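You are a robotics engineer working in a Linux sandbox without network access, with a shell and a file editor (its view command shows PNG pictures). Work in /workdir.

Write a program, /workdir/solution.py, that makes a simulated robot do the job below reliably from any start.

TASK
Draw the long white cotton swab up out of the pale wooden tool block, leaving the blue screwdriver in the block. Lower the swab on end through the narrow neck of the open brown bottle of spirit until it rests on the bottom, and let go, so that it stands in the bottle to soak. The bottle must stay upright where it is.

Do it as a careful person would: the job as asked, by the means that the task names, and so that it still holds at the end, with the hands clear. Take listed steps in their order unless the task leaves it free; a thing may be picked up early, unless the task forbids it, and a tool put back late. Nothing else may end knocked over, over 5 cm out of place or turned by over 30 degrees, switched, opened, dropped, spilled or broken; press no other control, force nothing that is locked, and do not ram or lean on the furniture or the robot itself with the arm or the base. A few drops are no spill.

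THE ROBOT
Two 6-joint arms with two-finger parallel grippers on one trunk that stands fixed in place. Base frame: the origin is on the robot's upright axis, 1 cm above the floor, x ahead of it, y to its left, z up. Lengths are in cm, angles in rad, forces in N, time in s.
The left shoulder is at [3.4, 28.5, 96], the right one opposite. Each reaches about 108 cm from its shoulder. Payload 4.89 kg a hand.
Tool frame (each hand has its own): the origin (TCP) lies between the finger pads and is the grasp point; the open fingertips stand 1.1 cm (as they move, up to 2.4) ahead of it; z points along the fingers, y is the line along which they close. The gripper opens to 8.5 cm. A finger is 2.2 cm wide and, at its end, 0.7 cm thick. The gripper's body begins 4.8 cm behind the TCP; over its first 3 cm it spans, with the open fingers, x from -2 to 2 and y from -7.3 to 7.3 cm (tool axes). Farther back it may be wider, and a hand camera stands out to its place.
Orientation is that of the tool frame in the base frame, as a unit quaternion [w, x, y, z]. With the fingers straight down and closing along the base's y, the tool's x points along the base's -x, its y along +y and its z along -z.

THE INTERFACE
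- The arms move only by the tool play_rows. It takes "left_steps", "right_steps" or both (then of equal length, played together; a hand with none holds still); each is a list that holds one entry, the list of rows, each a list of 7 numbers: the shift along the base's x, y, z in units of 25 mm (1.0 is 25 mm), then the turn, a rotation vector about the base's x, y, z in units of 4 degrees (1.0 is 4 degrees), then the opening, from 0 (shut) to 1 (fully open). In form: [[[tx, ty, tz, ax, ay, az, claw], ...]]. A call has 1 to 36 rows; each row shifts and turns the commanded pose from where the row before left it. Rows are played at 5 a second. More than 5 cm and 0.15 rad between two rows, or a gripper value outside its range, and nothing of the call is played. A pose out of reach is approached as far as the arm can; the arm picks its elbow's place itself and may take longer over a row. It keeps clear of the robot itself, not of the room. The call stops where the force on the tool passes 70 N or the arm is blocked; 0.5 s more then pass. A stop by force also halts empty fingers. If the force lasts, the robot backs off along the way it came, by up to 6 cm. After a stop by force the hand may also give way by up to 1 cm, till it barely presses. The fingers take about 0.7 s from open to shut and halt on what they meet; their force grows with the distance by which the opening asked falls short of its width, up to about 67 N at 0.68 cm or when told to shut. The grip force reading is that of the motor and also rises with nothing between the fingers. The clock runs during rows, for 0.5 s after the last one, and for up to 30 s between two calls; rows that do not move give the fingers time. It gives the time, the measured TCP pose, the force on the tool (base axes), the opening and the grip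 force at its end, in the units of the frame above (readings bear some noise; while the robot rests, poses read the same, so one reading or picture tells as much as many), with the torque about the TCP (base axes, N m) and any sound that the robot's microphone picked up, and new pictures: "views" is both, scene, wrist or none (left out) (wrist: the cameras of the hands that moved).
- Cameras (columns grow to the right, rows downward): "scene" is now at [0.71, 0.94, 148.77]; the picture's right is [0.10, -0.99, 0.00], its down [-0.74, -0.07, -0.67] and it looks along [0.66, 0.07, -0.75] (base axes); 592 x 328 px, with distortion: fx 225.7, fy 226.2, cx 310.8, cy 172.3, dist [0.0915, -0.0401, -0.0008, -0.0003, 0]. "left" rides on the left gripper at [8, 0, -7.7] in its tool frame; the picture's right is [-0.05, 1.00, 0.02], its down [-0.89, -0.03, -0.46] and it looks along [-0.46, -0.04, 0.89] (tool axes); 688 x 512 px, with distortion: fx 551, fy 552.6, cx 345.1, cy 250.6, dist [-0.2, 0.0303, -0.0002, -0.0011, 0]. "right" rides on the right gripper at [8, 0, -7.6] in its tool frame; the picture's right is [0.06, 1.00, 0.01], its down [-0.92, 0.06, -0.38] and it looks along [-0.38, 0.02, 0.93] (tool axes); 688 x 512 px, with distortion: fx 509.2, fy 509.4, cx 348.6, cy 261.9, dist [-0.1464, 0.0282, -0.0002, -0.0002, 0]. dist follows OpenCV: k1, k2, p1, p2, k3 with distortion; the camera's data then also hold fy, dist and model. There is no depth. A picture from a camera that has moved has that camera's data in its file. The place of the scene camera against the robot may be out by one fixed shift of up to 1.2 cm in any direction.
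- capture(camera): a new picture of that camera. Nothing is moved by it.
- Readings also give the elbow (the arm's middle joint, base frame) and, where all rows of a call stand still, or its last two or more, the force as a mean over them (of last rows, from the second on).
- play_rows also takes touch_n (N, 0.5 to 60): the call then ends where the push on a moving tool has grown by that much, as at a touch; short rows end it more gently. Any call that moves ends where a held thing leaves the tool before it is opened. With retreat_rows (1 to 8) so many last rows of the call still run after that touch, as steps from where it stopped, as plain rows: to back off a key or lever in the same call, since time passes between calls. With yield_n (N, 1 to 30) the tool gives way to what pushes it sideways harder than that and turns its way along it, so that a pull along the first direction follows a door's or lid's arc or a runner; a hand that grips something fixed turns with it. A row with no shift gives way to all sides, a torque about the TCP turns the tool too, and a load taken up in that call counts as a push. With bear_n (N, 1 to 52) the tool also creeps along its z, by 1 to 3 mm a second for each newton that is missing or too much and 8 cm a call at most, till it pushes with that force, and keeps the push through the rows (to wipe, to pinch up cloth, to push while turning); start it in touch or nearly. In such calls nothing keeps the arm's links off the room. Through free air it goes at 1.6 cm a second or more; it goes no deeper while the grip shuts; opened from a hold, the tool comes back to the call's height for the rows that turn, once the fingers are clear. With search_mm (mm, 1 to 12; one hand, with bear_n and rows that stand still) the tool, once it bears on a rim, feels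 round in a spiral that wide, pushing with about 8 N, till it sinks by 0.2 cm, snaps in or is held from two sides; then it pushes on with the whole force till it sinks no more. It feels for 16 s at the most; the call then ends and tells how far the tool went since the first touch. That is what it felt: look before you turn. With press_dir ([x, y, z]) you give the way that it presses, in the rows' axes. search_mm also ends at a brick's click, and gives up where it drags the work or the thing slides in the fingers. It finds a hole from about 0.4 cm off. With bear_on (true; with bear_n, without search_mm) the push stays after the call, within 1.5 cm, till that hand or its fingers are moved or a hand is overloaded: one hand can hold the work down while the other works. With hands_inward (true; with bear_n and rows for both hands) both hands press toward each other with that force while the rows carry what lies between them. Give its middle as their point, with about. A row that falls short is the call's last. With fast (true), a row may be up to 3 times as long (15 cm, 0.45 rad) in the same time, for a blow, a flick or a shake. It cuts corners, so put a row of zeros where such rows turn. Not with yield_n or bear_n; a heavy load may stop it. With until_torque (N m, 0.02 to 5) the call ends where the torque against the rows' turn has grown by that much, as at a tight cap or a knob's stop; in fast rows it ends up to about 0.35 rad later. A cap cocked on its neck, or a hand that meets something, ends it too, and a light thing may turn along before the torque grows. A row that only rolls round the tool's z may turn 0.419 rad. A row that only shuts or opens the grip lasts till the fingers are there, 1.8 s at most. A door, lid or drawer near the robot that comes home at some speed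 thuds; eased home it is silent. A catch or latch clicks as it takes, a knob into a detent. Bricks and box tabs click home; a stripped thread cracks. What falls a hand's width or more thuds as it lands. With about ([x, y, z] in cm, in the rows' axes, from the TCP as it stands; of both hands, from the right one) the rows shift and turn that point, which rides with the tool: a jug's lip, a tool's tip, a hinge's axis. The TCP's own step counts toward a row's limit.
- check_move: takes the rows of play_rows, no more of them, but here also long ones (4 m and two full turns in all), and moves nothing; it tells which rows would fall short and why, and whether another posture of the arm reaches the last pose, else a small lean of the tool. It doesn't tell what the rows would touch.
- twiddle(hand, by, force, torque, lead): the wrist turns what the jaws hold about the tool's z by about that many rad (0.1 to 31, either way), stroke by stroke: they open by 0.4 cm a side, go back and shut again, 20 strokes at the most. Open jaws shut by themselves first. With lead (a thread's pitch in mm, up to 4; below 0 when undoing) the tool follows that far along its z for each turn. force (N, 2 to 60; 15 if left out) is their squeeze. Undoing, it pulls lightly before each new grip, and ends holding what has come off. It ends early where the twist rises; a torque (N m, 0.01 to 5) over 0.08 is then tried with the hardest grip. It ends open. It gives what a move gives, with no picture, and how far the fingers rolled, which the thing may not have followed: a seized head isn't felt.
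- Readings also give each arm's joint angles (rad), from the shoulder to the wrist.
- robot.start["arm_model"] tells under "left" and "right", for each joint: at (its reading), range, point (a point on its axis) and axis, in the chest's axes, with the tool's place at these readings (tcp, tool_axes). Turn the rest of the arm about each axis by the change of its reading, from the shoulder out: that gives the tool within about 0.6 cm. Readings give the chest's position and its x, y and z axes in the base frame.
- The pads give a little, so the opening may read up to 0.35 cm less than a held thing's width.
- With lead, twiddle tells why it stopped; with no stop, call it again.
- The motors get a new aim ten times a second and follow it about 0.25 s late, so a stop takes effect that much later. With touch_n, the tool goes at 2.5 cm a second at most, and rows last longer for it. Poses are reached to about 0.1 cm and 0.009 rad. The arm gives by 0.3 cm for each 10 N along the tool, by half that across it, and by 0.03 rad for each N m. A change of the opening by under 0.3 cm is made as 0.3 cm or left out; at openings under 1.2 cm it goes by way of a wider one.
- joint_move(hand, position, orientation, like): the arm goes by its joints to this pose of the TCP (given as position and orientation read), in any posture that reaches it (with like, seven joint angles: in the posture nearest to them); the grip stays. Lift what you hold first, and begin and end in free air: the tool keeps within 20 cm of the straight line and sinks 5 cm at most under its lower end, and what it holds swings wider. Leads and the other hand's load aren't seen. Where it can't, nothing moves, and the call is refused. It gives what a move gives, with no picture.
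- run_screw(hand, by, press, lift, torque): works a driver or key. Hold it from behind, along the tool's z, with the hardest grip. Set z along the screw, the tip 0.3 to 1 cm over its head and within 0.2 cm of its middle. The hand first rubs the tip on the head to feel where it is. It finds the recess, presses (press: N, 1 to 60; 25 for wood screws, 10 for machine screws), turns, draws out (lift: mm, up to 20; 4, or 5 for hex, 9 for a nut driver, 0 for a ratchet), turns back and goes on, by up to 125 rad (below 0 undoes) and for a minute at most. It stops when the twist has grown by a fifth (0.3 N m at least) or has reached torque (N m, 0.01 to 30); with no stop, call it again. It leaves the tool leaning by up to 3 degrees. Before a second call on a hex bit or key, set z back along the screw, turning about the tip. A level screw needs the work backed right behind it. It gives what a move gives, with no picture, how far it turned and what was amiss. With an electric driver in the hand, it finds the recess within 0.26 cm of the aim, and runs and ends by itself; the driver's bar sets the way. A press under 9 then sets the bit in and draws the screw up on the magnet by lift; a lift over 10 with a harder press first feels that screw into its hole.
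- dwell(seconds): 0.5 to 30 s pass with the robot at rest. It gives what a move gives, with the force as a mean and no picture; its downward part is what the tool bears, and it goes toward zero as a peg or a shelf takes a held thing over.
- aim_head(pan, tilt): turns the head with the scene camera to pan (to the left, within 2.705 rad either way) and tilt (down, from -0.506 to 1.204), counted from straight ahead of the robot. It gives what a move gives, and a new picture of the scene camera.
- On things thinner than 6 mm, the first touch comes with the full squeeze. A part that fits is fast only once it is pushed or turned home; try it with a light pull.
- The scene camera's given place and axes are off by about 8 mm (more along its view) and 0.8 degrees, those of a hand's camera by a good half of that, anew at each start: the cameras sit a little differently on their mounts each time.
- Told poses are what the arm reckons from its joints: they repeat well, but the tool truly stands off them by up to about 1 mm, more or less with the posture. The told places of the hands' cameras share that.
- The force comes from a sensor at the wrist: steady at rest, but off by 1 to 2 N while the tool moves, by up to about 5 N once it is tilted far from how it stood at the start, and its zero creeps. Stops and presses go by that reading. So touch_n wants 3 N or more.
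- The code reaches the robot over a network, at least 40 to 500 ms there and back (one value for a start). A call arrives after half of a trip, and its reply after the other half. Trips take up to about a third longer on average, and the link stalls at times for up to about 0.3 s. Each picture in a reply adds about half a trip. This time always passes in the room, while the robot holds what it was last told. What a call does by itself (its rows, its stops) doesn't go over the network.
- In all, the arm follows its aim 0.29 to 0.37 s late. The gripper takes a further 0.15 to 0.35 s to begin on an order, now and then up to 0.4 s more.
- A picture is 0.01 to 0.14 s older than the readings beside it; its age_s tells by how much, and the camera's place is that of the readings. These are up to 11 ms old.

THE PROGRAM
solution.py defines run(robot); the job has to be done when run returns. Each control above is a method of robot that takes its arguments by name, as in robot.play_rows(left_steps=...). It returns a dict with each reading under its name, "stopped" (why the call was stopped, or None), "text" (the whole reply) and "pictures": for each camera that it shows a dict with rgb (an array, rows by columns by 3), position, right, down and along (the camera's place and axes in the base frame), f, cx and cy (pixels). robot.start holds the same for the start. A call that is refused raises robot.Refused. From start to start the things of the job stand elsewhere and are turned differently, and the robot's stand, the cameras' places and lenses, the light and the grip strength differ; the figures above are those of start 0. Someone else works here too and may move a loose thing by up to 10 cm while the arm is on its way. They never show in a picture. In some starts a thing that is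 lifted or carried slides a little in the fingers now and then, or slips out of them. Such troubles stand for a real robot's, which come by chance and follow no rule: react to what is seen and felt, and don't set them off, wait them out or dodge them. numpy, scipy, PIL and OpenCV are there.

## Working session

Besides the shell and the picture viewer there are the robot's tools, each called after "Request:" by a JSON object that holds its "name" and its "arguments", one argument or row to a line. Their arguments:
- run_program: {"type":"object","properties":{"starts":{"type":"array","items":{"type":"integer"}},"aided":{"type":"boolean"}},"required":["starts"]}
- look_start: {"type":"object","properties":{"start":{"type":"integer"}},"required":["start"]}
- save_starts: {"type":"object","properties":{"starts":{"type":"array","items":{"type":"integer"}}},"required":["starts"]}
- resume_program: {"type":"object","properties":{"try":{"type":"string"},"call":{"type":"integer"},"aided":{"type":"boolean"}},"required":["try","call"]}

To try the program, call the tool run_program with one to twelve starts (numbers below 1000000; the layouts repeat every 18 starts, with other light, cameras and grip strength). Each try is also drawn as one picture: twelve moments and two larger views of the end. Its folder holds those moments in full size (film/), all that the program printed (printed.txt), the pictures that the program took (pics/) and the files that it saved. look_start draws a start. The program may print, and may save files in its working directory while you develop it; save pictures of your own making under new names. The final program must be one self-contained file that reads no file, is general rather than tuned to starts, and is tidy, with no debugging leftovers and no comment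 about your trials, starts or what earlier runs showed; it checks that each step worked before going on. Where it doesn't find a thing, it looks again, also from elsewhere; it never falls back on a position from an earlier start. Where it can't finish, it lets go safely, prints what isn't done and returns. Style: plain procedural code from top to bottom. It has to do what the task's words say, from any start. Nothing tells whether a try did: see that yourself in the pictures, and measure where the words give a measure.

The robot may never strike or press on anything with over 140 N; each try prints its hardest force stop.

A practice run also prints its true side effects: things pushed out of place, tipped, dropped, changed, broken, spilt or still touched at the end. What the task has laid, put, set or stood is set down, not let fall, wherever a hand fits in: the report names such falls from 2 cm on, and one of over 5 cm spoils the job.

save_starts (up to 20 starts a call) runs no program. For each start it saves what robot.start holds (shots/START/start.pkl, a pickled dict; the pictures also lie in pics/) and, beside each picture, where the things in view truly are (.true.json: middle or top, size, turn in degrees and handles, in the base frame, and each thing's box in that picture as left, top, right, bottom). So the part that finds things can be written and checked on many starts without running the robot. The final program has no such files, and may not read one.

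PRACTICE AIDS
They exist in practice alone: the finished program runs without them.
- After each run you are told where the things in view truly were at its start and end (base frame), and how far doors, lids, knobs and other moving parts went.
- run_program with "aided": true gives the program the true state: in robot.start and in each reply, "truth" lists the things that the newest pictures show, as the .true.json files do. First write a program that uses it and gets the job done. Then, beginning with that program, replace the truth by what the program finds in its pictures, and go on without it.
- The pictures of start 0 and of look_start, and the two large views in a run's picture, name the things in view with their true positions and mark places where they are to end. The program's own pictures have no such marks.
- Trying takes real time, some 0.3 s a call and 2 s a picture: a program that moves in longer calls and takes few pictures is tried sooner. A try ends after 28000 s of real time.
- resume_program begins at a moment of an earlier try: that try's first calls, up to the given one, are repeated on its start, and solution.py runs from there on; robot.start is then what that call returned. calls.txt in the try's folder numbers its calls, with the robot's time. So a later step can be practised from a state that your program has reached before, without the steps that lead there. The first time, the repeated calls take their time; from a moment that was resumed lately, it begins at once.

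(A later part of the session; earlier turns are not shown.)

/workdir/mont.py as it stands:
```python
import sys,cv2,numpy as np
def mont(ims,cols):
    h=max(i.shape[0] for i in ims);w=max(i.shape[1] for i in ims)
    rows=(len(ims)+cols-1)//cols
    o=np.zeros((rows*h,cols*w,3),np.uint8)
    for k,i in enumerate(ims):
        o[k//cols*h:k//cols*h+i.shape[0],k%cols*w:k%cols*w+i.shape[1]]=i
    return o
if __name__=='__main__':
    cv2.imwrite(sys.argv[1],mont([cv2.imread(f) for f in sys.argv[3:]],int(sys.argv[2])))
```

```bash
cd /workdir && sed -n 420,860p solution.py
```

```text
    return pixels[good].astype(float), np.tanh(scores[good] / 0.3)


def head_places(views, heights):
    """Places at the given heights where several views agree on a white head, the likeliest first."""
    spots = [white_heads(view, np.mean(heights)) for view in views]
    places = []
    for view, (pixels, _) in zip(views, spots):
        for pixel in pixels:
            points = at_height(view, rays(view, pixel), heights)
            support = []
            for other, (other_pixels, scores) in zip(views, spots):
                apart = np.linalg.norm(project(other, points)[:, None] - other_pixels, axis=-1)
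                slack = 2.5 if other.arm is view.arm else 11.0
                support.append((scores * np.exp(-(apart / slack) ** 2)).max(1, initial=0))
            support = np.array(support)
            best = support.sum(0).argmax()
            if (support[:, best] > 0.15).sum() >= 3:
                places.append((support[:, best].sum(), points[best]))
    distinct = []
    for score, point in sorted(places, key=lambda place: -place[0]):
        if all(np.linalg.norm(point - other) > 2 for _, other in distinct):
            distinct.append((score, point))
    return distinct


def ridges(tones):
    """How clearly, up to 1, the middle two of four strips of tones stand out against the outer two."""
    a, b, c, d = ndimage.gaussian_filter1d(tones, 1.2, axis=1)
    ab, bc, cd, ad = (np.linalg.norm(step, axis=-1) for step in (a - b, b - c, c - d, a - d))
    return np.tanh(np.minimum(np.sqrt(ab * cd), (ab + bc + cd - ad) / 2) / 0.35)


def stick_line(view, top, axis, length, slack, backdrop=None):
    """The stick that runs down from about top, against axis, as one picture shows it.

    slack is how far to the side it may be at the top and after length. Lines that the view backdrop shows
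    as well do not count. The result has the plane through camera and stick (normal), its clarity from
    0 to 1, and a point on the ray to its lower end, if that is in sight.
    """
    side = unit(np.cross(axis, top - view.position))
    grain = 0.04
    along = np.arange(-1.0, length + 4.0, 0.1)
    half = int((max(slack) * 1.5 + 0.6) / grain)
    spine = top - np.outer(along, axis)
    pixel = np.linalg.norm(spine - view.position, axis=1)[:, None, None] / view.focal[0]
    strip = spine[:, None] + np.outer(np.arange(-half, half + 1) * grain, side)
    near, far = np.maximum(STICK_RADIUS - 1.3 * pixel, 0), STICK_RADIUS + 1.7 * pixel
    probes = np.array([strip + offset * side for offset in (-far, -near, near, far)])
    pixels = project(view, probes)
    seen = sample(view.sight, pixels).min(0) > 0.99
    tones = sample(view.tone, pixels)
    ridge = ridges(tones) * seen
    if backdrop is not None:
        ridge = np.minimum(ridge, ridges(tones - sample(backdrop.tone, project(backdrop, probes))))

    def columns(at_top, at_end, places):
        offsets = at_top + (at_end - at_top) * places / length
        return np.rint(offsets / grain + half).astype(int).clip(0, 2 * half)

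    rows = np.flatnonzero((along > 1.9) & (along < length))
    lines = np.array(list(product(*(np.arange(-room, room + 0.01, grain) for room in slack))))
    sums = ridge[rows, columns(lines[:, :1], lines[:, 1:], along[rows])].sum(1)
    close = (sums >= 0.9 * sums.max()) & (np.abs(lines - lines[sums.argmax()]).max(1) < 0.3)
    at_top, at_end = lines[close].mean(0)
    line = spine + np.outer(at_top + (at_end - at_top) * along / length, side)
    on_line = np.arange(len(along)), columns(at_top, at_end, along)
    ridge, seen = ridge[on_line], seen[on_line]
    stick = SimpleNamespace(view=view, normal=unit(np.cross(line[0] - view.position, line[-1] - line[0])),
                            clarity=ridge[rows].sum() / max(seen[rows].sum(), 25), end=None)
    last = rows[0] + np.cumsum(ridge[rows[0]:] - 0.5 * stick.clarity).argmax()
    if last + 6 < len(along) and seen[last:last + 6].all():
        stick.end = line[last]
    return stick


def standing_swab(views, points, table):
    """The cotton end of a swab that stands free above something low, such as the block, or None."""
    found = [(1.0, None)]
    for support, head in head_places(views, table + np.arange(11, 19, 0.25)):
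        apart, height = np.linalg.norm(points[:, :2] - head[:2], axis=1), points[:, 2] - table
        crowd = (apart > 2.2) & (apart < 5.5) & (points[:, 2] > head[2] - 1)
        under = height[apart < 3]
        if 12.5 < head[2] - table < 18 and crowd.sum() < 40 and len(under) > 30 and np.median(under) > 2.5:
            top = head + HEAD_MIDDLE * UP
            clarity = sorted(stick_line(view, top, UP, 8, (0.6, 2.0)).clarity for view in views)[-2]
            found.append((support * clarity ** 2, top))
    return max(found, key=lambda entry: entry[0])[1]


def head_fits(view, tops, axis):
    """How well, up to 1, the picture shows a white cotton head that ends at each of tops."""
    gaze = tops.mean((0, 1)) - view.position
    side = unit(np.cross(axis, gaze))
    onward = np.cross(unit(gaze), side)
    gap = max(0.07, 1.3 * np.linalg.norm(gaze) / view.focal[0])
    cap = [np.cos(angle) * onward + np.sin(angle) * side for angle in np.linspace(-1.1, 1.1, 5)]
    outline = [(0.17 * (normal - axis), normal) for normal in cap]
    outline += [(sign * radius * side - depth * axis, sign * side) for sign in (-1, 1)
                for depth, radius in ((0.3, 0.2), (HEAD_MIDDLE, HEAD_RADIUS), (0.9, 0.22), (1.2, 0.19))]
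    inside, outside = (np.array([sample(view.tone, project(view, tops + point + sign * gap * normal))
                                 for point, normal in outline]) for sign in (-1, 1))
    edges = np.tanh((inside.min(-1) - outside.min(-1)) / 0.2) * (outside.min(-1) > BLACK)
    return edges.mean(0) - np.maximum(np.ptp(inside, axis=-1) - 0.3, 0).mean(0)


def heads_near(view, top, axis, slack):
    """Score, end and axis of each cotton head that this picture may show within slack of top."""
    steps = np.arange(-slack, slack + 0.01, 0.06)
    offsets = np.stack(np.meshgrid(steps, steps), -1) @ view.axes[:, :2].T
    side = unit(np.cross(axis, top - view.position))
    axes = [unit(axis + lean * side) for lean in (-0.13, 0, 0.13)]
    fits = np.array([head_fits(view, top + offsets, each) for each in axes])
    scores = fits.max(0)
    peaks = np.argwhere((scores == ndimage.maximum_filter(scores, 9)) & (scores > 0.6))
    return [(scores[i, j], top + offsets[i, j], axes[fits[:, i, j].argmax()]) for i, j in peaks]


def top_near(view, expected):
    """Where this picture shows the end of a cotton head on a stick, close to where it is expected, or None."""
    found = [(0.2, None)]
    for score, top, axis in heads_near(view, expected, UP, 2.7):
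        clarity = stick_line(view, top, axis, 10, (0.12, 1.8)).clarity
        found.append((score * clarity / (1 + 0.15 * np.sum((top - expected) ** 2)), top))
    return max(found, key=lambda entry: entry[0])[1]


def swab_between(views, lines):
    """The swab, if three of the sight lines agree on its top and three of the pictures on its axis."""
    for three in combinations(lines, 3):
        top, misfit = meeting_point(three)
        if misfit > 0.15:
            continue
        sticks = [stick_line(view, top, UP, 10, (0.16, 2.2)) for view in views]
        choices = combinations([stick for stick in sticks if stick.clarity > 0.2], 3)
        for chosen in sorted(choices, key=lambda choice: -sum(stick.clarity for stick in choice)):
            _, spread, directions = np.linalg.svd([stick.normal for stick in chosen])
            if spread[2] < 0.035 * spread[1]:
                return SimpleNamespace(top=top, axis=directions[2] * np.sign(directions[2, 2]))
    return None


# ---------------------------------------------------------------- the arms

CLAW_AROUND_SWAB = 0.4


def describe_arm(start, hand):
    """Link lengths and camera mount of one arm, and what the program keeps track of for it."""
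    model = start["arm_model"][hand]
    points, axes = np.array(model["point"]), np.array(model["axis"])
    flat = points - np.outer((points - points[0]) @ axes[1], axes[1])
    position, tool = pose_of(start, hand)
    camera = start["pictures"][hand]
    gaze = tool.T @ camera["along"]
    return SimpleNamespace(
        hand=hand, base=points[0] + start["chest position"],
        upper=np.linalg.norm(flat[3] - flat[0]), fore=np.linalg.norm(flat[4] - flat[3]),
        side=(points[6] - points[0]) @ axes[1], wrist=abs((points[6] - points[5]) @ axes[5]),
        tool=abs((model["tcp"] - points[5]) @ axes[6]),
        eye=tool.T @ (camera["position"] - position), pitch=np.arctan2(-gaze[0], gaze[2]),
        camera_error=np.zeros(3), claw=1.0, held=None)


def arm_shape(arm, pose):
    """Spheres that cover the arm, its hand and a held swab in this pose, and the reach left to spare."""
    position, axes = pose
    centre = position - arm.tool * axes[:, 2]
    span = max(np.linalg.norm((centre - arm.base)[:2]), abs(arm.side))
    swing = azimuth_of(centre - arm.base) - np.arcsin(arm.side / span)
    across = heading(swing + np.pi / 2)
    link = unit(np.cross(axes[:, 2], across))
    knuckle = centre - arm.wrist * link
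    wrist = knuckle - arm.side * across
    stretch = np.linalg.norm(wrist - arm.base)
    spare = min(arm.upper + arm.fore - 1.2 - stretch, stretch - 25, span - 25,
                80 * (0.97 + np.sign(arm.base[1]) * swing),
                150 * (0.95 - abs(axes[:, 2] @ across)), 200 * (0.97 - axes[:, 0] @ link))
    rise = np.arccos(np.clip((arm.upper ** 2 + stretch ** 2 - arm.fore ** 2) / (2 * arm.upper * stretch), -1, 1))
    elbow = arm.base + arm.upper * turn(-rise * across) @ unit(wrist - arm.base)
    half = 4.25 * arm.claw
    finger = np.array([[0, half + 0.3, finger_reach(2 * half) - 1.2, 1.2], [0, half + 0.9, -1.4, 1.5],
                       [0, 2.4 + 0.7 * half, -4.0, 2.2], [0, 4.2 + 0.2 * half, -6.5, 2.3]])
    hand = [finger, finger * [1, -1, 1, 1], [[*arm.eye, 3.0], [5, 0, -10, 3.2], [0, 0, -8, 3.6]]]
    if arm.held is not None:
        hand.append(rod(*arm.held, 0.3, 10))
    hand = np.concatenate(hand)
    hand[:, :3] = position + hand[:, :3] @ axes.T
    return np.concatenate([
        hand, rod(position - 12 * axes[:, 2], centre - 2 * axes[:, 2], 4.6, 5),
        rod(centre, knuckle - 2 * link, 4.6, 4), rod(knuckle, wrist + 0.2 * (wrist - knuckle), 4.6, 5),
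        rod(wrist, elbow, 5.0, 10)]), spare


def current(job, arm):
    return pose_of(job.reading, arm.hand)


def partner(job, arm):
    return next(other for other in job.arms if other is not arm)


def holder(job):
    return next((arm for arm in job.arms if arm.held is not None), None)


def partner_shape(job, arm):
    other = partner(job, arm)
    return arm_shape(other, current(job, other))[0]


def held_ends(arm, pose):
    """Where the upper and the lower end of the held swab are with the tool in this pose."""
    return pose[0] + arm.held @ pose[1].T


def room_at(job, arm, poses, others=None):
    """The least gap to the things on the table and to other spheres, and the least reach to spare."""
    shapes = [arm_shape(arm, pose) for pose in poses]
    spare = min(spare for _, spare in shapes)
    if spare < 0:
        return -np.inf, spare
    spheres = np.concatenate([spheres for spheres, _ in shapes])
    gap = gap_to_columns(spheres, job.columns)
    return (gap if others is None else min(gap, gap_between(spheres, others) - 3)), spare


def holds_swab(job, arm):
    """Tells whether the fingers have stopped on something as thin as the swab."""
    return 0.03 < job.reading[arm.hand + "_opening"] < 0.6


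def play(job, moves, step=3.0, **options):
    """Moves each (arm, pose) of moves on a straight line, by step cm a row. Tells whether all arrived."""
    changes = [pose_change(current(job, arm), pose) for arm, pose in moves]
    count = int(max(max(np.linalg.norm(shift), 25 * np.linalg.norm(rotvec)) for shift, rotvec in changes) / step) + 1
    for done in range(0, count, 34):
        steps = {}
        for (arm, _), (shift, rotvec) in zip(moves, changes):
            row = np.r_[shift / count / 2.5, np.degrees(rotvec) / count / 4, arm.claw].tolist()
            steps[arm.hand + "_steps"] = [[row] * min(34, count - done) + [[0] * 6 + [arm.claw]] * 2]
        job.reading = job.robot.play_rows(**steps, **options)
        if holder(job) is not None and not holds_swab(job, holder(job)):
            holder(job).held = None
            raise Setback("the swab slipped out of the fingers")
        if job.reading["stopped"]:
            return False
    return all(np.linalg.norm(current(job, arm)[0] - pose[0]) < 0.6 for arm, pose in moves)


def move(job, arm, pose, step=1.5, **options):
    """Moves one hand on a straight line and checks that it arrived."""
    if not play(job, [(arm, pose)], step, **options):
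        raise Setback(f"the {arm.hand} hand was held up on its way")


def set_claw(job, arm, claw):
    arm.claw = claw
    job.reading = job.robot.play_rows(**{arm.hand + "_steps": [[[0] * 6 + [claw]] * 4]})


def back_off(job):
    """Takes a hand that is in a tight place out of it, opening its fingers unless they are to keep the swab."""
    if job.way_out is not None:
        arm, pose = job.way_out
        job.way_out = None
        if arm.held is None:
            set_claw(job, arm, CLAW_AROUND_SWAB)
        move(job, arm, pose, step=1.0)


def route(job, arm, goal):
    """Poses that lead to the goal within reach, clear of the things on the table and of the other arm."""
    start = current(job, arm)
    others = partner_shape(job, arm)
    tightest_end = min(room_at(job, arm, [pose], others)[0] for pose in (start, goal))
    middle = (start[0] + goal[0]) / 2, turn(pose_change(start, goal)[1] / 2) @ start[1]
    outward = heading(azimuth_of(middle[0] - arm.base))
    level = max(start[0][2], goal[0][2])
    ways = [[goal]]
    for lift, back, aside in product((0, 4, 8, 13, 18), (0, 6, 13, 22, 32), (0, -14, 14)):
        first, between, last = (shifted(pose, (level + lift - pose[0][2]) * UP - back * outward)
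                                for pose in (start, middle, goal))
        between = shifted(between, aside * np.cross(UP, outward))
        ways += [[between, goal], [first, between, goal], [between, last, goal], [first, between, last, goal]]
    ways.sort(key=lambda way: sum(np.linalg.norm(b[0] - a[0]) + 1 for a, b in zip([start] + way, way)))
    best, best_gap = None, min(1.0, max(tightest_end, -1) - 0.3)
    for way in ways:
        gap = np.inf
        for a, b in zip([start] + way, way):
            gap = min(gap, room_at(job, arm, poses_between(a, b, 2.0), others)[0])
            if gap <= best_gap:
                break
        if gap > best_gap:
            best, best_gap = way, gap
            if gap >= min(3.5, max(tightest_end, 0) - 0.3):
                break
    return best


def travel(job, arm, goal, views="none"):
    """Takes the hand to the goal through free air. Its camera is rolled to or from the top only on the spot."""
    rolls = [(position, tool_axes(azimuth_of(axes[:, 2]), np.arccos(-axes[2, 2])))
             for position, axes in (current(job, arm), goal) if axes[2, 0] > 0.6]
    for stop in rolls + [goal]:
        way = route(job, arm, stop)
        if way is None:
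            raise Setback(f"there is no free way for the {arm.hand} hand")
        for pose in way:
            move(job, arm, pose, 3.0 if arm.held is None else 2.0, views=views if pose is goal else "none")


def park(job, arm):
    """Draws the hand up and back to its own side."""
    azimuth = np.clip(job.bearing, -0.88, 0.88) + np.sign(arm.base[1]) * 0.05
    position = arm.base * [1, 1, 0] + 50 * heading(azimuth) + arm.side * heading(azimuth + np.pi / 2)
    travel(job, arm, (position + (job.table + 44) * UP, tool_axes(azimuth, 0.15)))


# ---------------------------------------------------------------- aiming the hands' cameras

def look_pose(arm, eye, target):
    """The tool's pose with which its camera looks from eye at target."""
    gaze = target - eye
    axes = tool_axes(azimuth_of(gaze), np.arctan2(np.hypot(*gaze[:2]), -gaze[2]) - arm.pitch)
    return eye - axes @ arm.eye, axes


def viewpoints(job, arm, target, distances, others):
    """Free poses from which the camera looks at target; merit rates distance, slant, room and a clear sight."""
    ahead = azimuth_of(target - arm.base)
    screens = cut_down(job.columns, target, 4.5, 0)
    found = []
    for swing, slant, distance in product(np.linspace(-0.7, 0.7, 11), np.linspace(0.45, 1.2, 6), distances):
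        if distance * np.sin(slant) * abs(np.sin(swing)) > 22:
            continue
        eye = target + distance * (np.cos(slant) * UP - np.sin(slant) * heading(ahead + swing))
        past_swab = 0 if arm.held is None else 0.05 * UP - np.copysign(0.2, swing) * heading(ahead + swing + np.pi / 2)
        pose = look_pose(arm, eye, target + distance * (0.08 * UP + past_swab))
        gap, spare = room_at(job, arm, [pose], others)
        if gap > 2.5 and spare > 0.5 and (arm.held is None or held_ends(arm, pose)[1, 2] > job.mouth[2] + 2):
            sight = rod(eye, target - 2 * UP, 0.0, 30)
            clear = min(gap_to_columns(sight, screens), gap_between(sight[:18], others), 2)
            merit = 2 * clear + min(gap, 6) / 6 - abs(slant - 0.95) - 1.5 * np.log(distance)
            found.append(SimpleNamespace(pose=pose, azimuth=ahead + swing, slant=slant, merit=merit))
    return found


def views_around(job, arm, target, distances):
    """Yields up to eight pictures of target, each from a direction well apart from those before it."""
    options = viewpoints(job, arm, target, distances, partner_shape(job, arm))
    angles = np.array([(option.azimuth, 0.8 * option.slant) for option in options])
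    merits = np.array([option.merit for option in options])
    taken = []
    for _ in options[:8]:
        apart = cdist(angles, angles[taken] if taken else [angles.mean(0)]).min(1)
        taken.append(np.argmax(merits + 3 * np.minimum(apart, 0.9)))
        merits[taken] = -np.inf
        travel(job, arm, options[taken[-1]].pose, views="wrist")
        yield make_view(arm, job.reading)


def look(job, arms):
    """A picture from each of these hands, taken at rest."""
    play(job, [(arm, current(job, arm)) for arm in arms], views="wrist")
    return [make_view(arm, job.reading) for arm in arms]


def calibrate_cameras(job):
    """Finds how each camera sits on its hand from the sight of the open and the half shut fingers."""
    for arm in job.arms:
        arm.claw = 0.35
    for view in look(job, job.arms):
        view.arm.camera_error = camera_error([make_view(view.arm, job.robot.start), view])


# ---------------------------------------------------------------- looking the table over

def stereo_views(job, focus):
    """Three pictures of the table around focus from each hand, taken a few centimetres apart."""
    ahead = heading(azimuth_of(focus))
    poses = []
    for arm in job.arms:
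        aside = np.sign(arm.base[1]) * np.cross(UP, ahead)
        eye, target = focus - 41 * ahead + 18 * aside + 52 * UP, focus + 5 * aside
        home = arm.base * [1, 1, 0] + 45 * heading(np.clip(azimuth_of(focus - arm.base), -1, 1)) + (focus[2] + 46) * UP
        options = (look_pose(arm, place, target) for place in np.linspace(eye, home, 30))
        poses.append(next((pose for pose in options if arm_shape(arm, pose)[1] > 3), look_pose(arm, home, target)))
    order = 1 if azimuth_of(focus) > azimuth_of(sum(current(job, arm)[0] for arm in job.arms)) else -1
    for arm, pose in list(zip(job.arms, poses))[::order]:
        succeeds(job, travel, arm, pose)
    triples = [[view] for view in look(job, job.arms)]
    for right, down in ((4, 0), (0, -4)):
        moves = [(first.arm, shifted(first.pose, first.axes @ [right * np.sign(first.arm.base[1]), down, 0]))
                 for first, *_ in triples]
        play(job, moves, step=1.5, views="wrist")
        for arm, triple in zip(job.arms, triples):
            triple.append(make_view(arm, job.reading))
    return triples


def note_bottle(job, mouth):
    """Records where the bottle's mouth is, and its body among the obstacles."""
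    if job.mouth is not None:
        job.columns = cut_down(job.columns, job.mouth, 4.5, 0)
    job.mouth = mouth
    body = [mouth + 2 * heading(angle) - 4.5 * UP for angle in np.arange(0, 6.2, 0.5)]
    job.columns = np.concatenate([cut_down(job.columns, mouth, 4.5, 0), body, [mouth]])


def survey(job):
    """Maps the table and finds the bottle and, unless it is held, the swab, looking farther afield if need be."""
    for arm in job.arms:
        arm.claw = 1.0 if arm.held is None else 0.0
    ahead = heading(job.bearing)
    foci = [(92 + far) * ahead + aside * np.cross(UP, ahead)
            for far, aside in ((0, 0), (4, -26), (-4, 16), (-14, -8), (10, -8))]
    points, sightings, swab, visited = np.zeros((0, 3)), [], None, []
    while foci and len(visited) < 6:
        visited.append(foci.pop(0))
        triples = stereo_views(job, visited[-1] + job.table * UP)
        views = sum(triples, [])
        points = np.concatenate([points] + [stereo_points(triple) for triple in triples])
        job.table = table_height(points, job.table) or job.table
        job.columns, job.mouth = obstacle_columns(points, job.table), None
        seen = [bottle for view in views for bottle in bottles_in(view, job.table)]
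        groups = [[b for b in seen if np.linalg.norm(b.mouth - a.mouth) < 2.5] for a in seen]
        if any(len(group) > 1 for group in groups):
            sightings = max(groups, key=lambda group: sum(bottle.share for bottle in group))
        top = None if holder(job) else standing_swab(views, points, job.table)
        if top is not None:
            swab = SimpleNamespace(top=top, axis=UP)
        if sightings:
            note_bottle(job, np.median([bottle.mouth for bottle in sightings], axis=0))
            job.bottle_height = np.median([bottle.height for bottle in sightings])
        if sightings and (swab or holder(job)):
            places = np.array([job.mouth, swab.top] if swab else [job.mouth]) * [1, 1, 0]
            foci = [place for place in places if cdist([place], visited).min() > 30]
            if not foci:
                job.bearing = azimuth_of(places.sum(0))
                return swab
```

```bash
cd /workdir && sed -n 860,1290p solution.py
```

```text
                return swab
    raise Setback("the swab was not found" if sightings else "the bottle was not found")


# ---------------------------------------------------------------- taking the swab

HOVER = 2.5                             # height of the swab's lower end over the mouth before it goes in
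PINCH = np.array([-0.3, 0.0, 1.4])      # where the stick lies between the pads, in the tool frame


def slant_hold(tilt, overhang, length):
    """The hold of a swab that is gripped at overhang from its upper end, with the fingers at tilt to it.

    The stick runs aslant out to the pads' tips: square across them it would roll toward the palm.
    """
    axis = tool_axes(0, tilt).T @ UP
    top = PINCH + overhang * axis
    return np.array([top, top - length * axis])


def hold_pose(held, end, axis, azimuth):
    """The tool's pose that puts the held swab's lower end at end, with the swab along axis."""
    level = tool_axes(0, 0)
    axes = turn_between(UP, axis) @ turn(azimuth * UP) @ turn_between(level @ unit(held[0] - held[1]), UP) @ level
    return end - axes @ held[1], axes


def best_azimuth(job, arm, held, stations):
    """Merit and azimuth of the best way to turn the hand while the swab passes stations (end, axis)."""
    ahead = azimuth_of(stations[0][0] - arm.base)
    bare = SimpleNamespace(**{**vars(arm), "held": None, "claw": CLAW_AROUND_SWAB})
    around = SimpleNamespace(columns=cut_down(job.columns, stations[0][0], 4.0, job.table + 4))
    options = [(-np.inf, ahead)]
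    for swing in np.linspace(-0.9, 0.9, 13):
        gap, spare = room_at(around, bare, [hold_pose(held, *station, ahead + swing) for station in stations])
        if gap > 0.5:
            options.append((2 * np.log(min(gap, 4.5)) + 0.12 * min(spare, 9) - 0.5 * swing ** 2, ahead + swing))
    return max(options)


def best_hold(job, arm, stations, overhang, least_tilt):
    """The hold and azimuth with which this hand has the most room while the swab passes the stations."""
    plans = []
    for tilt in np.arange(least_tilt, 0.9, 0.085):
        held = slant_hold(tilt, overhang, job.length)
        merit, azimuth = best_azimuth(job, arm, held, stations)
        plans.append(SimpleNamespace(merit=merit - 1.5 * tilt ** 2, held=held, azimuth=azimuth, stations=stations))
    return max(plans, key=lambda plan: plan.merit)


def block_plan(job, arm, swab):
    """The grip under the cotton head. The hand starts above the swab, grips it, sets it upright and draws it out."""
    foot = swab.top - job.length * swab.axis
    upright = foot + 1.7 * (swab.axis - UP) + 0.4 * UP
    stations = [(foot + 7 * swab.axis, swab.axis), (foot, swab.axis), (upright, UP), (upright + 14 * UP, UP)]
    return best_hold(job, arm, stations, overhang=3.4, least_tilt=0.53)


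def bottle_stations(job):
    """The swab over the bottle and in it."""
    return [(job.mouth + (HOVER + 0.5) * UP, UP), (job.mouth - job.bottle_height * UP, UP)]


def bottle_plan(job, arm):
    """The grip on the bare end, which is all that stays out of the bottle."""
    return best_hold(job, arm, bottle_stations(job), overhang=0.7, least_tilt=0.35)


def note_length(job, swab):
    """Records the length of the swab, whose hole ends a little above the table."""
    job.length = (swab.top[2] - job.table - 0.5) / swab.axis[2]


def choose_worker(job, swab):
    """The arm with the most room both at the block and at the bottle."""
    note_length(job, swab)
    merits = [block_plan(job, arm, swab).merit + bottle_plan(job, arm).merit for arm in job.arms]
    if max(merits) == -np.inf:
        raise Setback("neither hand has room to take the swab to the bottle")
    return job.arms[np.argmax(merits)]


def measure_swab(job, arm, expected):
    """The swab's cotton end and axis from close pictures, taken from three sides or more."""
    views, lines = [], []
    for view in views_around(job, arm, expected - 4 * UP, (23, 27, 32, 38)):
        views.append(view)
        top = top_near(view, expected)
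        if top is not None:
            lines.append((view.position, top))
        swab = swab_between(views, lines)
        if swab:
            return swab
        if len(views) > 2 * len(lines) + 3:
            break
    raise Setback("the swab was not seen clearly from close by")


def still_there(view, swab):
    """Tells whether the picture shows the swab where it was measured; with its head in sight, a faint stick will do."""
    needed = 0.25 if heads_near(view, swab.top, swab.axis, 0.6) else 0.5
    return stick_line(view, swab.top, swab.axis, 10, (0.2, 0.3)).clarity > needed


def close_on_swab(job, arm, grip):
    """Moves the open fingers from where they wait to the pose grip and shuts them on the swab."""
    job.way_out = arm, current(job, arm)
    move(job, arm, grip, step=0.5, touch_n=6)
    set_claw(job, arm, 0.0)
    if not holds_swab(job, arm):
        raise Setback("the fingers missed the swab")


def take_swab(job, arm, swab):
    """Grips the swab under its cotton head and draws it up out of the block."""
    note_length(job, swab)
    plan = block_plan(job, arm, swab)
    if plan.merit == -np.inf:
        raise Setback("there is no room for the hand at the block")
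    above, grip, upright, raised = (hold_pose(plan.held, *station, plan.azimuth) for station in plan.stations)
    arm.claw = CLAW_AROUND_SWAB
    travel(job, arm, above, views="wrist")
    if not still_there(make_view(arm, job.reading), swab):
        raise Setback("the swab is no longer where it was seen")
    job.columns = cut_down(job.columns, swab.top, 3.5, job.table + 4)
    close_on_swab(job, arm, grip)
    arm.held, job.cotton_down = plan.held, False
    move(job, arm, upright, step=0.6)
    move(job, arm, raised, step=1.0)
    job.way_out = None


# ---------------------------------------------------------------- turning it over

STAND_OFF = 9.0         # how far an empty hand keeps back from the swab while the other one moves it


def measure_hold(job, arm, views, backdrop, mouths=(None, None)):
    """Fits the swab beyond the fingers and the bottle's mouth to both hands' pictures. Tells whether it could."""
    position, axes = current(job, arm)
    top, end = held_ends(arm, (position, axes))
    axis = unit(top - end)
    length = (position + axes @ PINCH - end) @ axis + 0.6
    expected = np.array([end + length * axis, end, job.mouth])
    bare = min(length - (1.5 if job.cotton_down else 0.3), expected[0, 2] - job.mouth[2] - 1)
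    sticks = [stick_line(view, expected[0], axis, bare, (0.25, 0.25 + 0.03 * bare)) if view.arm is arm
              else stick_line(view, expected[0], axis, bare, (1.8, 1 + 0.23 * bare), backdrop) for view in views]
    if sticks[HANDS.index(backdrop.arm.hand)].clarity < 0.2:
        return False

    def misfit(unknowns):
        shifts = unknowns.reshape(5, 3)
        root, tip, mouth = expected + shifts[:3]
        errors = [shifts[0] / 0.35, shifts[1] / 3, shifts[2] / 0.2,
                  [(np.linalg.norm(root - tip) - length) / 0.1, (tip - position) @ axes[:, 1] / 0.4]]
        for stick, seen_mouth, shift in zip(sticks, mouths, shifts[3:]):
            eye = stick.view.position + shift
            errors.append(shift / (0.008 * np.linalg.norm(root - eye)))
            if stick.clarity >= 0.2:
                errors.append(([root, tip] - eye) @ stick.normal / 0.05)
            if seen_mouth is not None:
                errors.append(np.cross(mouth - eye, unit(seen_mouth - eye)) / 0.07)
        return np.concatenate(errors)

    top, end, job.mouth = expected + least_squares(misfit, np.zeros(15)).x.reshape(5, 3)[:3]
    axis = unit(top - end)
    if not job.cotton_down and all(stick.clarity >= 0.2 and stick.end is not None for stick in sticks):
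        seen_ends = [meeting_point([(top, end), (stick.view.position, stick.end)])[0] for stick in sticks]
        end = end + np.median((np.array([end] + seen_ends) - end) @ axis) * axis
    arm.held = ([end + job.length * axis, end] - position) @ axes
    return True


def pose_onto(held, ends, axes):
    """The pose, turned as little as may be from axes, in which a swab with these ends lies as in the hold."""
    axes = turn_between(axes @ unit(held[0] - held[1]), unit(ends[0] - ends[1])) @ axes
    return ends[1] - axes @ held[1], axes


def meeting_poses(job, giver, held):
    """The poses with the most room, high over the table, in which the giver's swab lies in this hold of the taker."""
    arms = giver, partner(job, giver)
    options = []
    for spin in (-2.25, 2.25):
        pair = [hold_pose(each, -job.length / 2 * UP, UP, azimuth) for each, azimuth in ((giver.held, 0), (held, spin))]
        giving, taking = (axes[:, 2] for _, axes in pair)
        ahead, left = unit(giving + taking), unit(taking - giving) * np.sign(giver.base[1])
        for part, pitch, distance, aside in product((0.4, 0.8), (0, 0.3, 0.6), (56, 63, 70), (-10, 0, 10)):
            facing = turn(part * job.bearing * UP)
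            middle = facing @ [distance, aside, job.table + 41]
            frame = facing @ turn([0, pitch, 0]) @ np.array([ahead, left, np.cross(ahead, left)])
            poses = [(middle + frame @ position, frame @ axes) for position, axes in pair]
            gap, spare = np.min([room_at(job, arm, [pose, drawn_back(pose, STAND_OFF)])
                                 for arm, pose in zip(arms, poses)], axis=0)
            effort = sum(axes[2, 0] for _, axes in poses) + 0.03 * np.linalg.norm(middle - job.mouth)
            options.append((min(gap, 6) + 0.5 * min(spare, 8) - effort, poses))
    return max(options, key=lambda option: option[0])[1]


def show_swab(job, giver, offer, wait):
    """Holds the swab out to the other hand's camera, which looks from up to three places around the pose wait."""
    taker = partner(job, giver)
    for aside in (0, 2.5, -2.5):
        places = [(giver, drawn_back(offer, STAND_OFF)), (taker, shifted(wait, aside * wait[1][:, 1]))]
        gaps = [gap_between(arm_shape(arm, pose)[0], partner_shape(job, arm)) for arm, pose in places]
        for index in np.argsort(gaps)[::-1]:
            travel(job, *places[index])
        backdrop = look(job, [taker])[0]
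        move(job, giver, offer)
        if measure_hold(job, giver, look(job, job.arms), backdrop):
            break


def pass_swab(job, giver, held):
    """The other hand takes the swab with this hold. Once that grip is felt, the giver is free to back off."""
    taker = partner(job, giver)
    taker.claw = CLAW_AROUND_SWAB
    offer, grip = meeting_poses(job, giver, held)
    show_swab(job, giver, offer, drawn_back(grip, STAND_OFF))
    ends = held_ends(giver, current(job, giver))
    grip = pose_onto(held, ends, grip[1])
    move(job, taker, drawn_back(grip, 5))
    close_on_swab(job, taker, grip)
    giver.held, taker.held = None, held
    job.way_out = giver, drawn_back(current(job, giver), STAND_OFF)


def turn_over(job, arm):
    """The other hand takes the swab by its middle, turns its bare end to this hand and gives it back."""
    helper = partner(job, arm)
    if arm.held is not None and not job.cotton_down:
        pass_swab(job, arm, slant_hold(tilt=0.85, overhang=job.length / 2 + 1.8, length=job.length))
        back_off(job)
    if helper.held is not None:
        pass_swab(job, helper, bottle_plan(job, arm).held[::-1])
        arm.held, job.cotton_down = arm.held[::-1], True
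        back_off(job)
        park(job, helper)


# ---------------------------------------------------------------- standing it in the bottle

def measure_bottle(job, arm):
    """Finds the bottle's mouth anew in close pictures, taken from two sides."""
    for _ in range(2):
        seen = []
        for view in views_around(job, arm, job.mouth - 2 * UP, (26, 30, 35, 42)):
            for bottle in bottles_in(view, job.mouth[2] - job.bottle_height):
                for earlier in seen:
                    mouth, misfit = meeting_point([(each.view.position, each.mouth) for each in (earlier, bottle)])
                    cosine = unit(mouth - view.position) @ unit(mouth - earlier.view.position)
                    if cosine < 0.975 and misfit < 0.25 and np.linalg.norm(mouth - bottle.mouth) < 2.5:
                        note_bottle(job, mouth)
                        return
                seen.append(bottle)
        if not seen:
            break
        note_bottle(job, seen[-1].mouth)
    raise Setback("the bottle was not seen clearly from close by")


def post_watcher(job, arm, azimuth, shunned):
    """Sets the free hand's camera to watch the bottle from the side, away from shunned places.

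    The swab waits a little beside the mouth, so that the camera first sees what lies behind its place.
    """
    watcher = partner(job, arm)
    poses = [hold_pose(arm.held, *station, azimuth) for station in bottle_stations(job)]
    others = np.concatenate([arm_shape(arm, pose)[0] for pose in poses])
    options = viewpoints(job, watcher, job.mouth + 2 * UP, (30, 35, 41, 48, 56, 65, 75, 85, 95), others)
    if not options:
        raise Setback("the free hand cannot get a sight of the bottle")
    best = max(options, key=lambda option: option.merit + 3 * min(abs(option.azimuth - azimuth), 1.1)
               - sum(np.exp(-np.linalg.norm(option.pose[0] - place) / 8) for place in shunned))
    beside = [shifted(poses[0], offset * best.pose[1][:, 1]) for offset in (-2.5, 2.5)]
    travel(job, arm, max(beside, key=lambda pose: min(*room_at(job, arm, [pose]), 3)
                         - 0.1 * np.linalg.norm(pose[0] - current(job, arm)[0])))
    travel(job, watcher, best.pose)
    job.backdrop = look(job, [watcher])[0]


def off_centre(job, arm):
    """How far beside the middle of the mouth the line of the held swab passes."""
    top, end = held_ends(arm, current(job, arm))
    return np.linalg.norm(np.cross(job.mouth - end, unit(top - end)))


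def centre_over_mouth(job, arm, azimuth):
    """Brings the swab upright over the mouth. Tells whether the pictures confirm that it is there."""
    for _ in range(4):
        travel(job, arm, hold_pose(arm.held, job.mouth + HOVER * UP, UP, azimuth))
        views = look(job, job.arms)
        mouths = [mouth_near(view, job.mouth, job.bottle_height) for view in views]
        moved = all(mouth is None for mouth in mouths) and any(bottles_in(view, job.table) for view in views)
        if moved or not measure_hold(job, arm, views, job.backdrop, mouths):
            return False
        top = held_ends(arm, current(job, arm))[0]
        if off_centre(job, arm) < 0.5 and np.linalg.norm((top - job.mouth)[:2]) < 1.2:
            return True
    return False


def enter_neck(job, arm, azimuth):
    """Lowers the swab's end through the neck. Tells whether it went in; if not, it is raised again."""
    over = hold_pose(arm.held, job.mouth + HOVER * UP, UP, azimuth)
    job.way_out = arm, over
    move(job, arm, shifted(over, -1.0 * UP), step=0.5)
    if play(job, [(arm, shifted(over, -(HOVER + 0.55 * job.bottle_height) * UP))], step=0.3, touch_n=4):
        views = look(job, job.arms)
        mouths = [mouth_near(view, job.mouth, job.bottle_height) for view in views]
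        if any(mouth is not None for mouth in mouths) and measure_hold(job, arm, views, job.backdrop, mouths):
            if off_centre(job, arm) < 0.95:
                return True
    back_off(job)
    return False


def lower_to_bottom(job, arm):
    """Lowers the swab, at the last very slowly, until it is felt twice to meet the bottom at the same height."""
    pose = position, axes = current(job, arm)
    down = held_ends(arm, pose)[1, 2] - (job.mouth[2] - BOTTLE_FLOOR * job.bottle_height)
    fingers = min((position + axes @ [x, 0, finger_reach(0)])[2] for x in (-1.1, 1.1)) - job.mouth[2]
    deepest = min(down + 1.5, fingers + 0.2)
    play(job, [(arm, shifted(pose, (1.0 - min(down, deepest)) * UP))], step=0.25, touch_n=3)
    for _ in range(5):
        height = current(job, arm)[0][2]
        touched = not play(job, [(arm, shifted(pose, -deepest * UP))], step=0.08, touch_n=3)
        if not touched or height - current(job, arm)[0][2] < 0.1:
            break
    if current(job, arm)[0][2] - (position[2] - down) > (2.0 if touched else 0.7):
        raise Setback("the swab did not reach the bottom")


def let_go(job, arm):
    """Opens the fingers and lifts them off the swab."""
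    pose = current(job, arm)
    arm.held = job.way_out = None
    set_claw(job, arm, 0.5)
    job.columns = np.concatenate([job.columns, [pose[0] + pose[1] @ PINCH + UP]])
    move(job, arm, shifted(pose, 7 * UP), step=1.0)


def stands_in_bottle(job):
    """Tells whether the watching camera shows the bottle in its place, with a stick out of its mouth."""
    view = look(job, [job.backdrop.arm])[0]
    mouth = mouth_near(view, job.mouth, job.bottle_height)
    return mouth is not None and stick_line(view, mouth + 4.3 * UP, UP, 4.5, (1.7, 1.1), job.backdrop).clarity > 0.3


def stand_in_bottle(job, arm):
    """Leads the held swab through the neck, sets it on the bottom and checks that it stays there."""
    watcher, shunned = partner(job, arm), []
    watcher.claw = 1.0
    for _ in range(4):
        merit, azimuth = best_azimuth(job, arm, arm.held, bottle_stations(job))
        if merit == -np.inf:
            raise Setback("there is no room for the hand over the bottle")
        post_watcher(job, arm, azimuth, shunned)
        if centre_over_mouth(job, arm, azimuth) and enter_neck(job, arm, azimuth):
            break
        shunned.append(current(job, watcher)[0])
        job.backdrop = None
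        park(job, watcher)
        measure_bottle(job, arm)
    else:
        raise Setback("the swab could not be led into the neck")
    lower_to_bottom(job, arm)
    let_go(job, arm)
    if not stands_in_bottle(job):
        raise Setback("the swab was not seen standing in the bottle")


# ---------------------------------------------------------------- the job

def lay_down(job, arm):
    """Looks for a wide bare patch of the table nearby, lowers the held swab until it lies there, and lets go."""
    triples = stereo_views(job, 80 * heading(job.bearing / 3) + job.table * UP)
    points = np.concatenate([stereo_points(triple) for triple in triples])
    job.columns = np.concatenate([job.columns, obstacle_columns(points, job.table)])
    park(job, partner(job, arm))
    spots, options = bare_spots(points, job.table), []
    for spot, swing in product(spots, (-1.5, 1.5)):
        low = spot + 1.5 * UP, tool_axes(azimuth_of(spot - arm.base) + swing, -0.6)
        room = min(*room_at(job, arm, [low, shifted(low, 13 * UP)], partner_shape(job, arm)), 6)
        if room > 1:
            options.append((room + 0.3 * np.sum(cdist([spot + 6 * low[1][:, 2]], spots) < 14), low))
    if not options:
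        raise Setback("there is no free place to lay the swab down")
    low = max(options, key=lambda option: option[0])[1]
    travel(job, arm, shifted(low, 13 * UP))
    play(job, [(arm, low)], step=0.2, touch_n=5)
    let_go(job, arm)


def soak_swab(job):
    """One attempt at the whole job, from whatever state the last one left."""
    back_off(job)
    if job.backdrop and not holder(job) and stands_in_bottle(job):
        return
    job.backdrop = None
    swab = survey(job)
    if swab:
        job.worker = choose_worker(job, swab)
    park(job, partner(job, job.worker))
    measure_bottle(job, job.worker)
    if swab:
        take_swab(job, job.worker, measure_swab(job, job.worker, swab.top))
    turn_over(job, job.worker)
    stand_in_bottle(job, job.worker)


def run(robot):
    """Does the job in up to five attempts. The hands' first places hint where to look for the table."""
    arms = [describe_arm(robot.start, hand) for hand in HANDS]
    middle = np.mean([pose_of(robot.start, hand)[0] for hand in HANDS], axis=0)
    job = SimpleNamespace(robot=robot, reading=robot.start, arms=arms, bearing=azimuth_of(middle),
                          table=middle[2] - 29, columns=np.zeros((1, 3)), mouth=None, bottle_height=None,
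                          length=None, worker=None, cotton_down=False, way_out=None, backdrop=None)
    play(job, [(arm, shifted(current(job, arm), (middle[2] + 12 - current(job, arm)[0][2]) * UP)) for arm in arms])
    calibrate_cameras(job)
    done = any(succeeds(job, soak_swab) for _ in range(5))
    succeeds(job, back_off)
    if holder(job):
        succeeds(job, lay_down, holder(job))
    for arm in arms:
        succeeds(job, park, arm)
    print("The swab stands in the bottle." if done else "Not done: the swab does not stand in the bottle.")
```

```bash
cd /workdir && ls runs/031_start212 runs/031_start212/film && ls runs/031_start212/pics | grep png | tail -8 && for s in $(seq 212 223); do echo -n "$s: "; cat runs/031_start$s/printed.txt | tr '\n' ' '; echo; done; cat m2.py
```

```text
runs/031_start212:
calls.txt
film
film.png
pics
printed.txt
solution.py

runs/031_start212/film:
00_0s.png
01_14s.png
02_30s.png
03_46s.png
04_60s.png
05_71s.png
06_92s.png
07_103s.png
08_117s.png
09_133s.png
10_157s.png
11_173s.png
048_left.png
048_right.png
064_left.png
066_left.png
066_right.png
070_left.png
070_right.png
077_left.png
212: The swab stands in the bottle. 
213: The swab stands in the bottle. 
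214: The swab stands in the bottle. 
215: The swab stands in the bottle. 
216: The swab stands in the bottle. 
217: The swab stands in the bottle. 
218: The swab stands in the bottle. 
219: The swab stands in the bottle. 
220: The swab stands in the bottle. 
221: The swab stands in the bottle. 
222: The swab stands in the bottle. 
223: The swab stands in the bottle. 
import sys,cv2,glob
from mont import mont
out,cols,sc=sys.argv[1],int(sys.argv[2]),float(sys.argv[3])
ims=[]
for f in sys.argv[4:]:
    i=cv2.resize(cv2.imread(f),None,fx=sc,fy=sc,interpolation=cv2.INTER_AREA)
    if 'scene' not in f and 'film' not in f: i=i[::-1,::-1].copy()
    cv2.putText(i,f.replace('runs/','').replace('/pics','')[:-4],(3,12),0,.4,(0,255,0),1); ims.append(i)
cv2.imwrite(out,mont(ims,cols))
```

View /workdir/runs/031_start221/film.png

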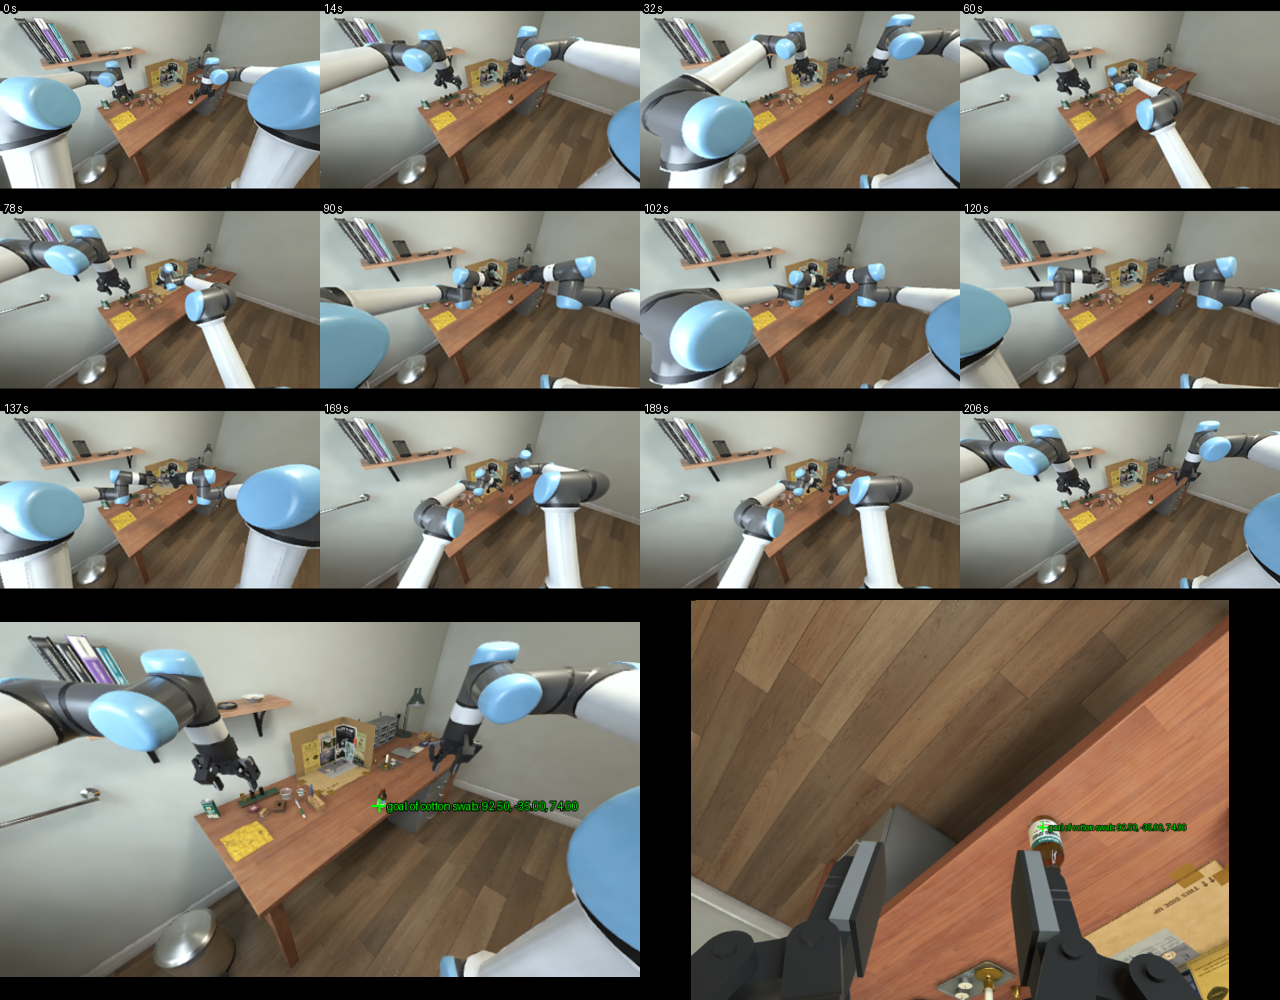

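```bash
cd /workdir && for r in 030 031; do fs=""; for d in runs/${r}_start*; do fs="$fs $(ls $d/pics/*.png | tail -1)"; done; python3 m2.py tmp/last_$r.png 4 0.7 $fs; done; ls -la tmp/last_03*.png
```

```text
-rw-r--r-- 1 agent agent 3126242 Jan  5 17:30 tmp/last_030.png
-rw-r--r-- 1 agent agent 3020750 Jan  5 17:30 tmp/last_031.png
```

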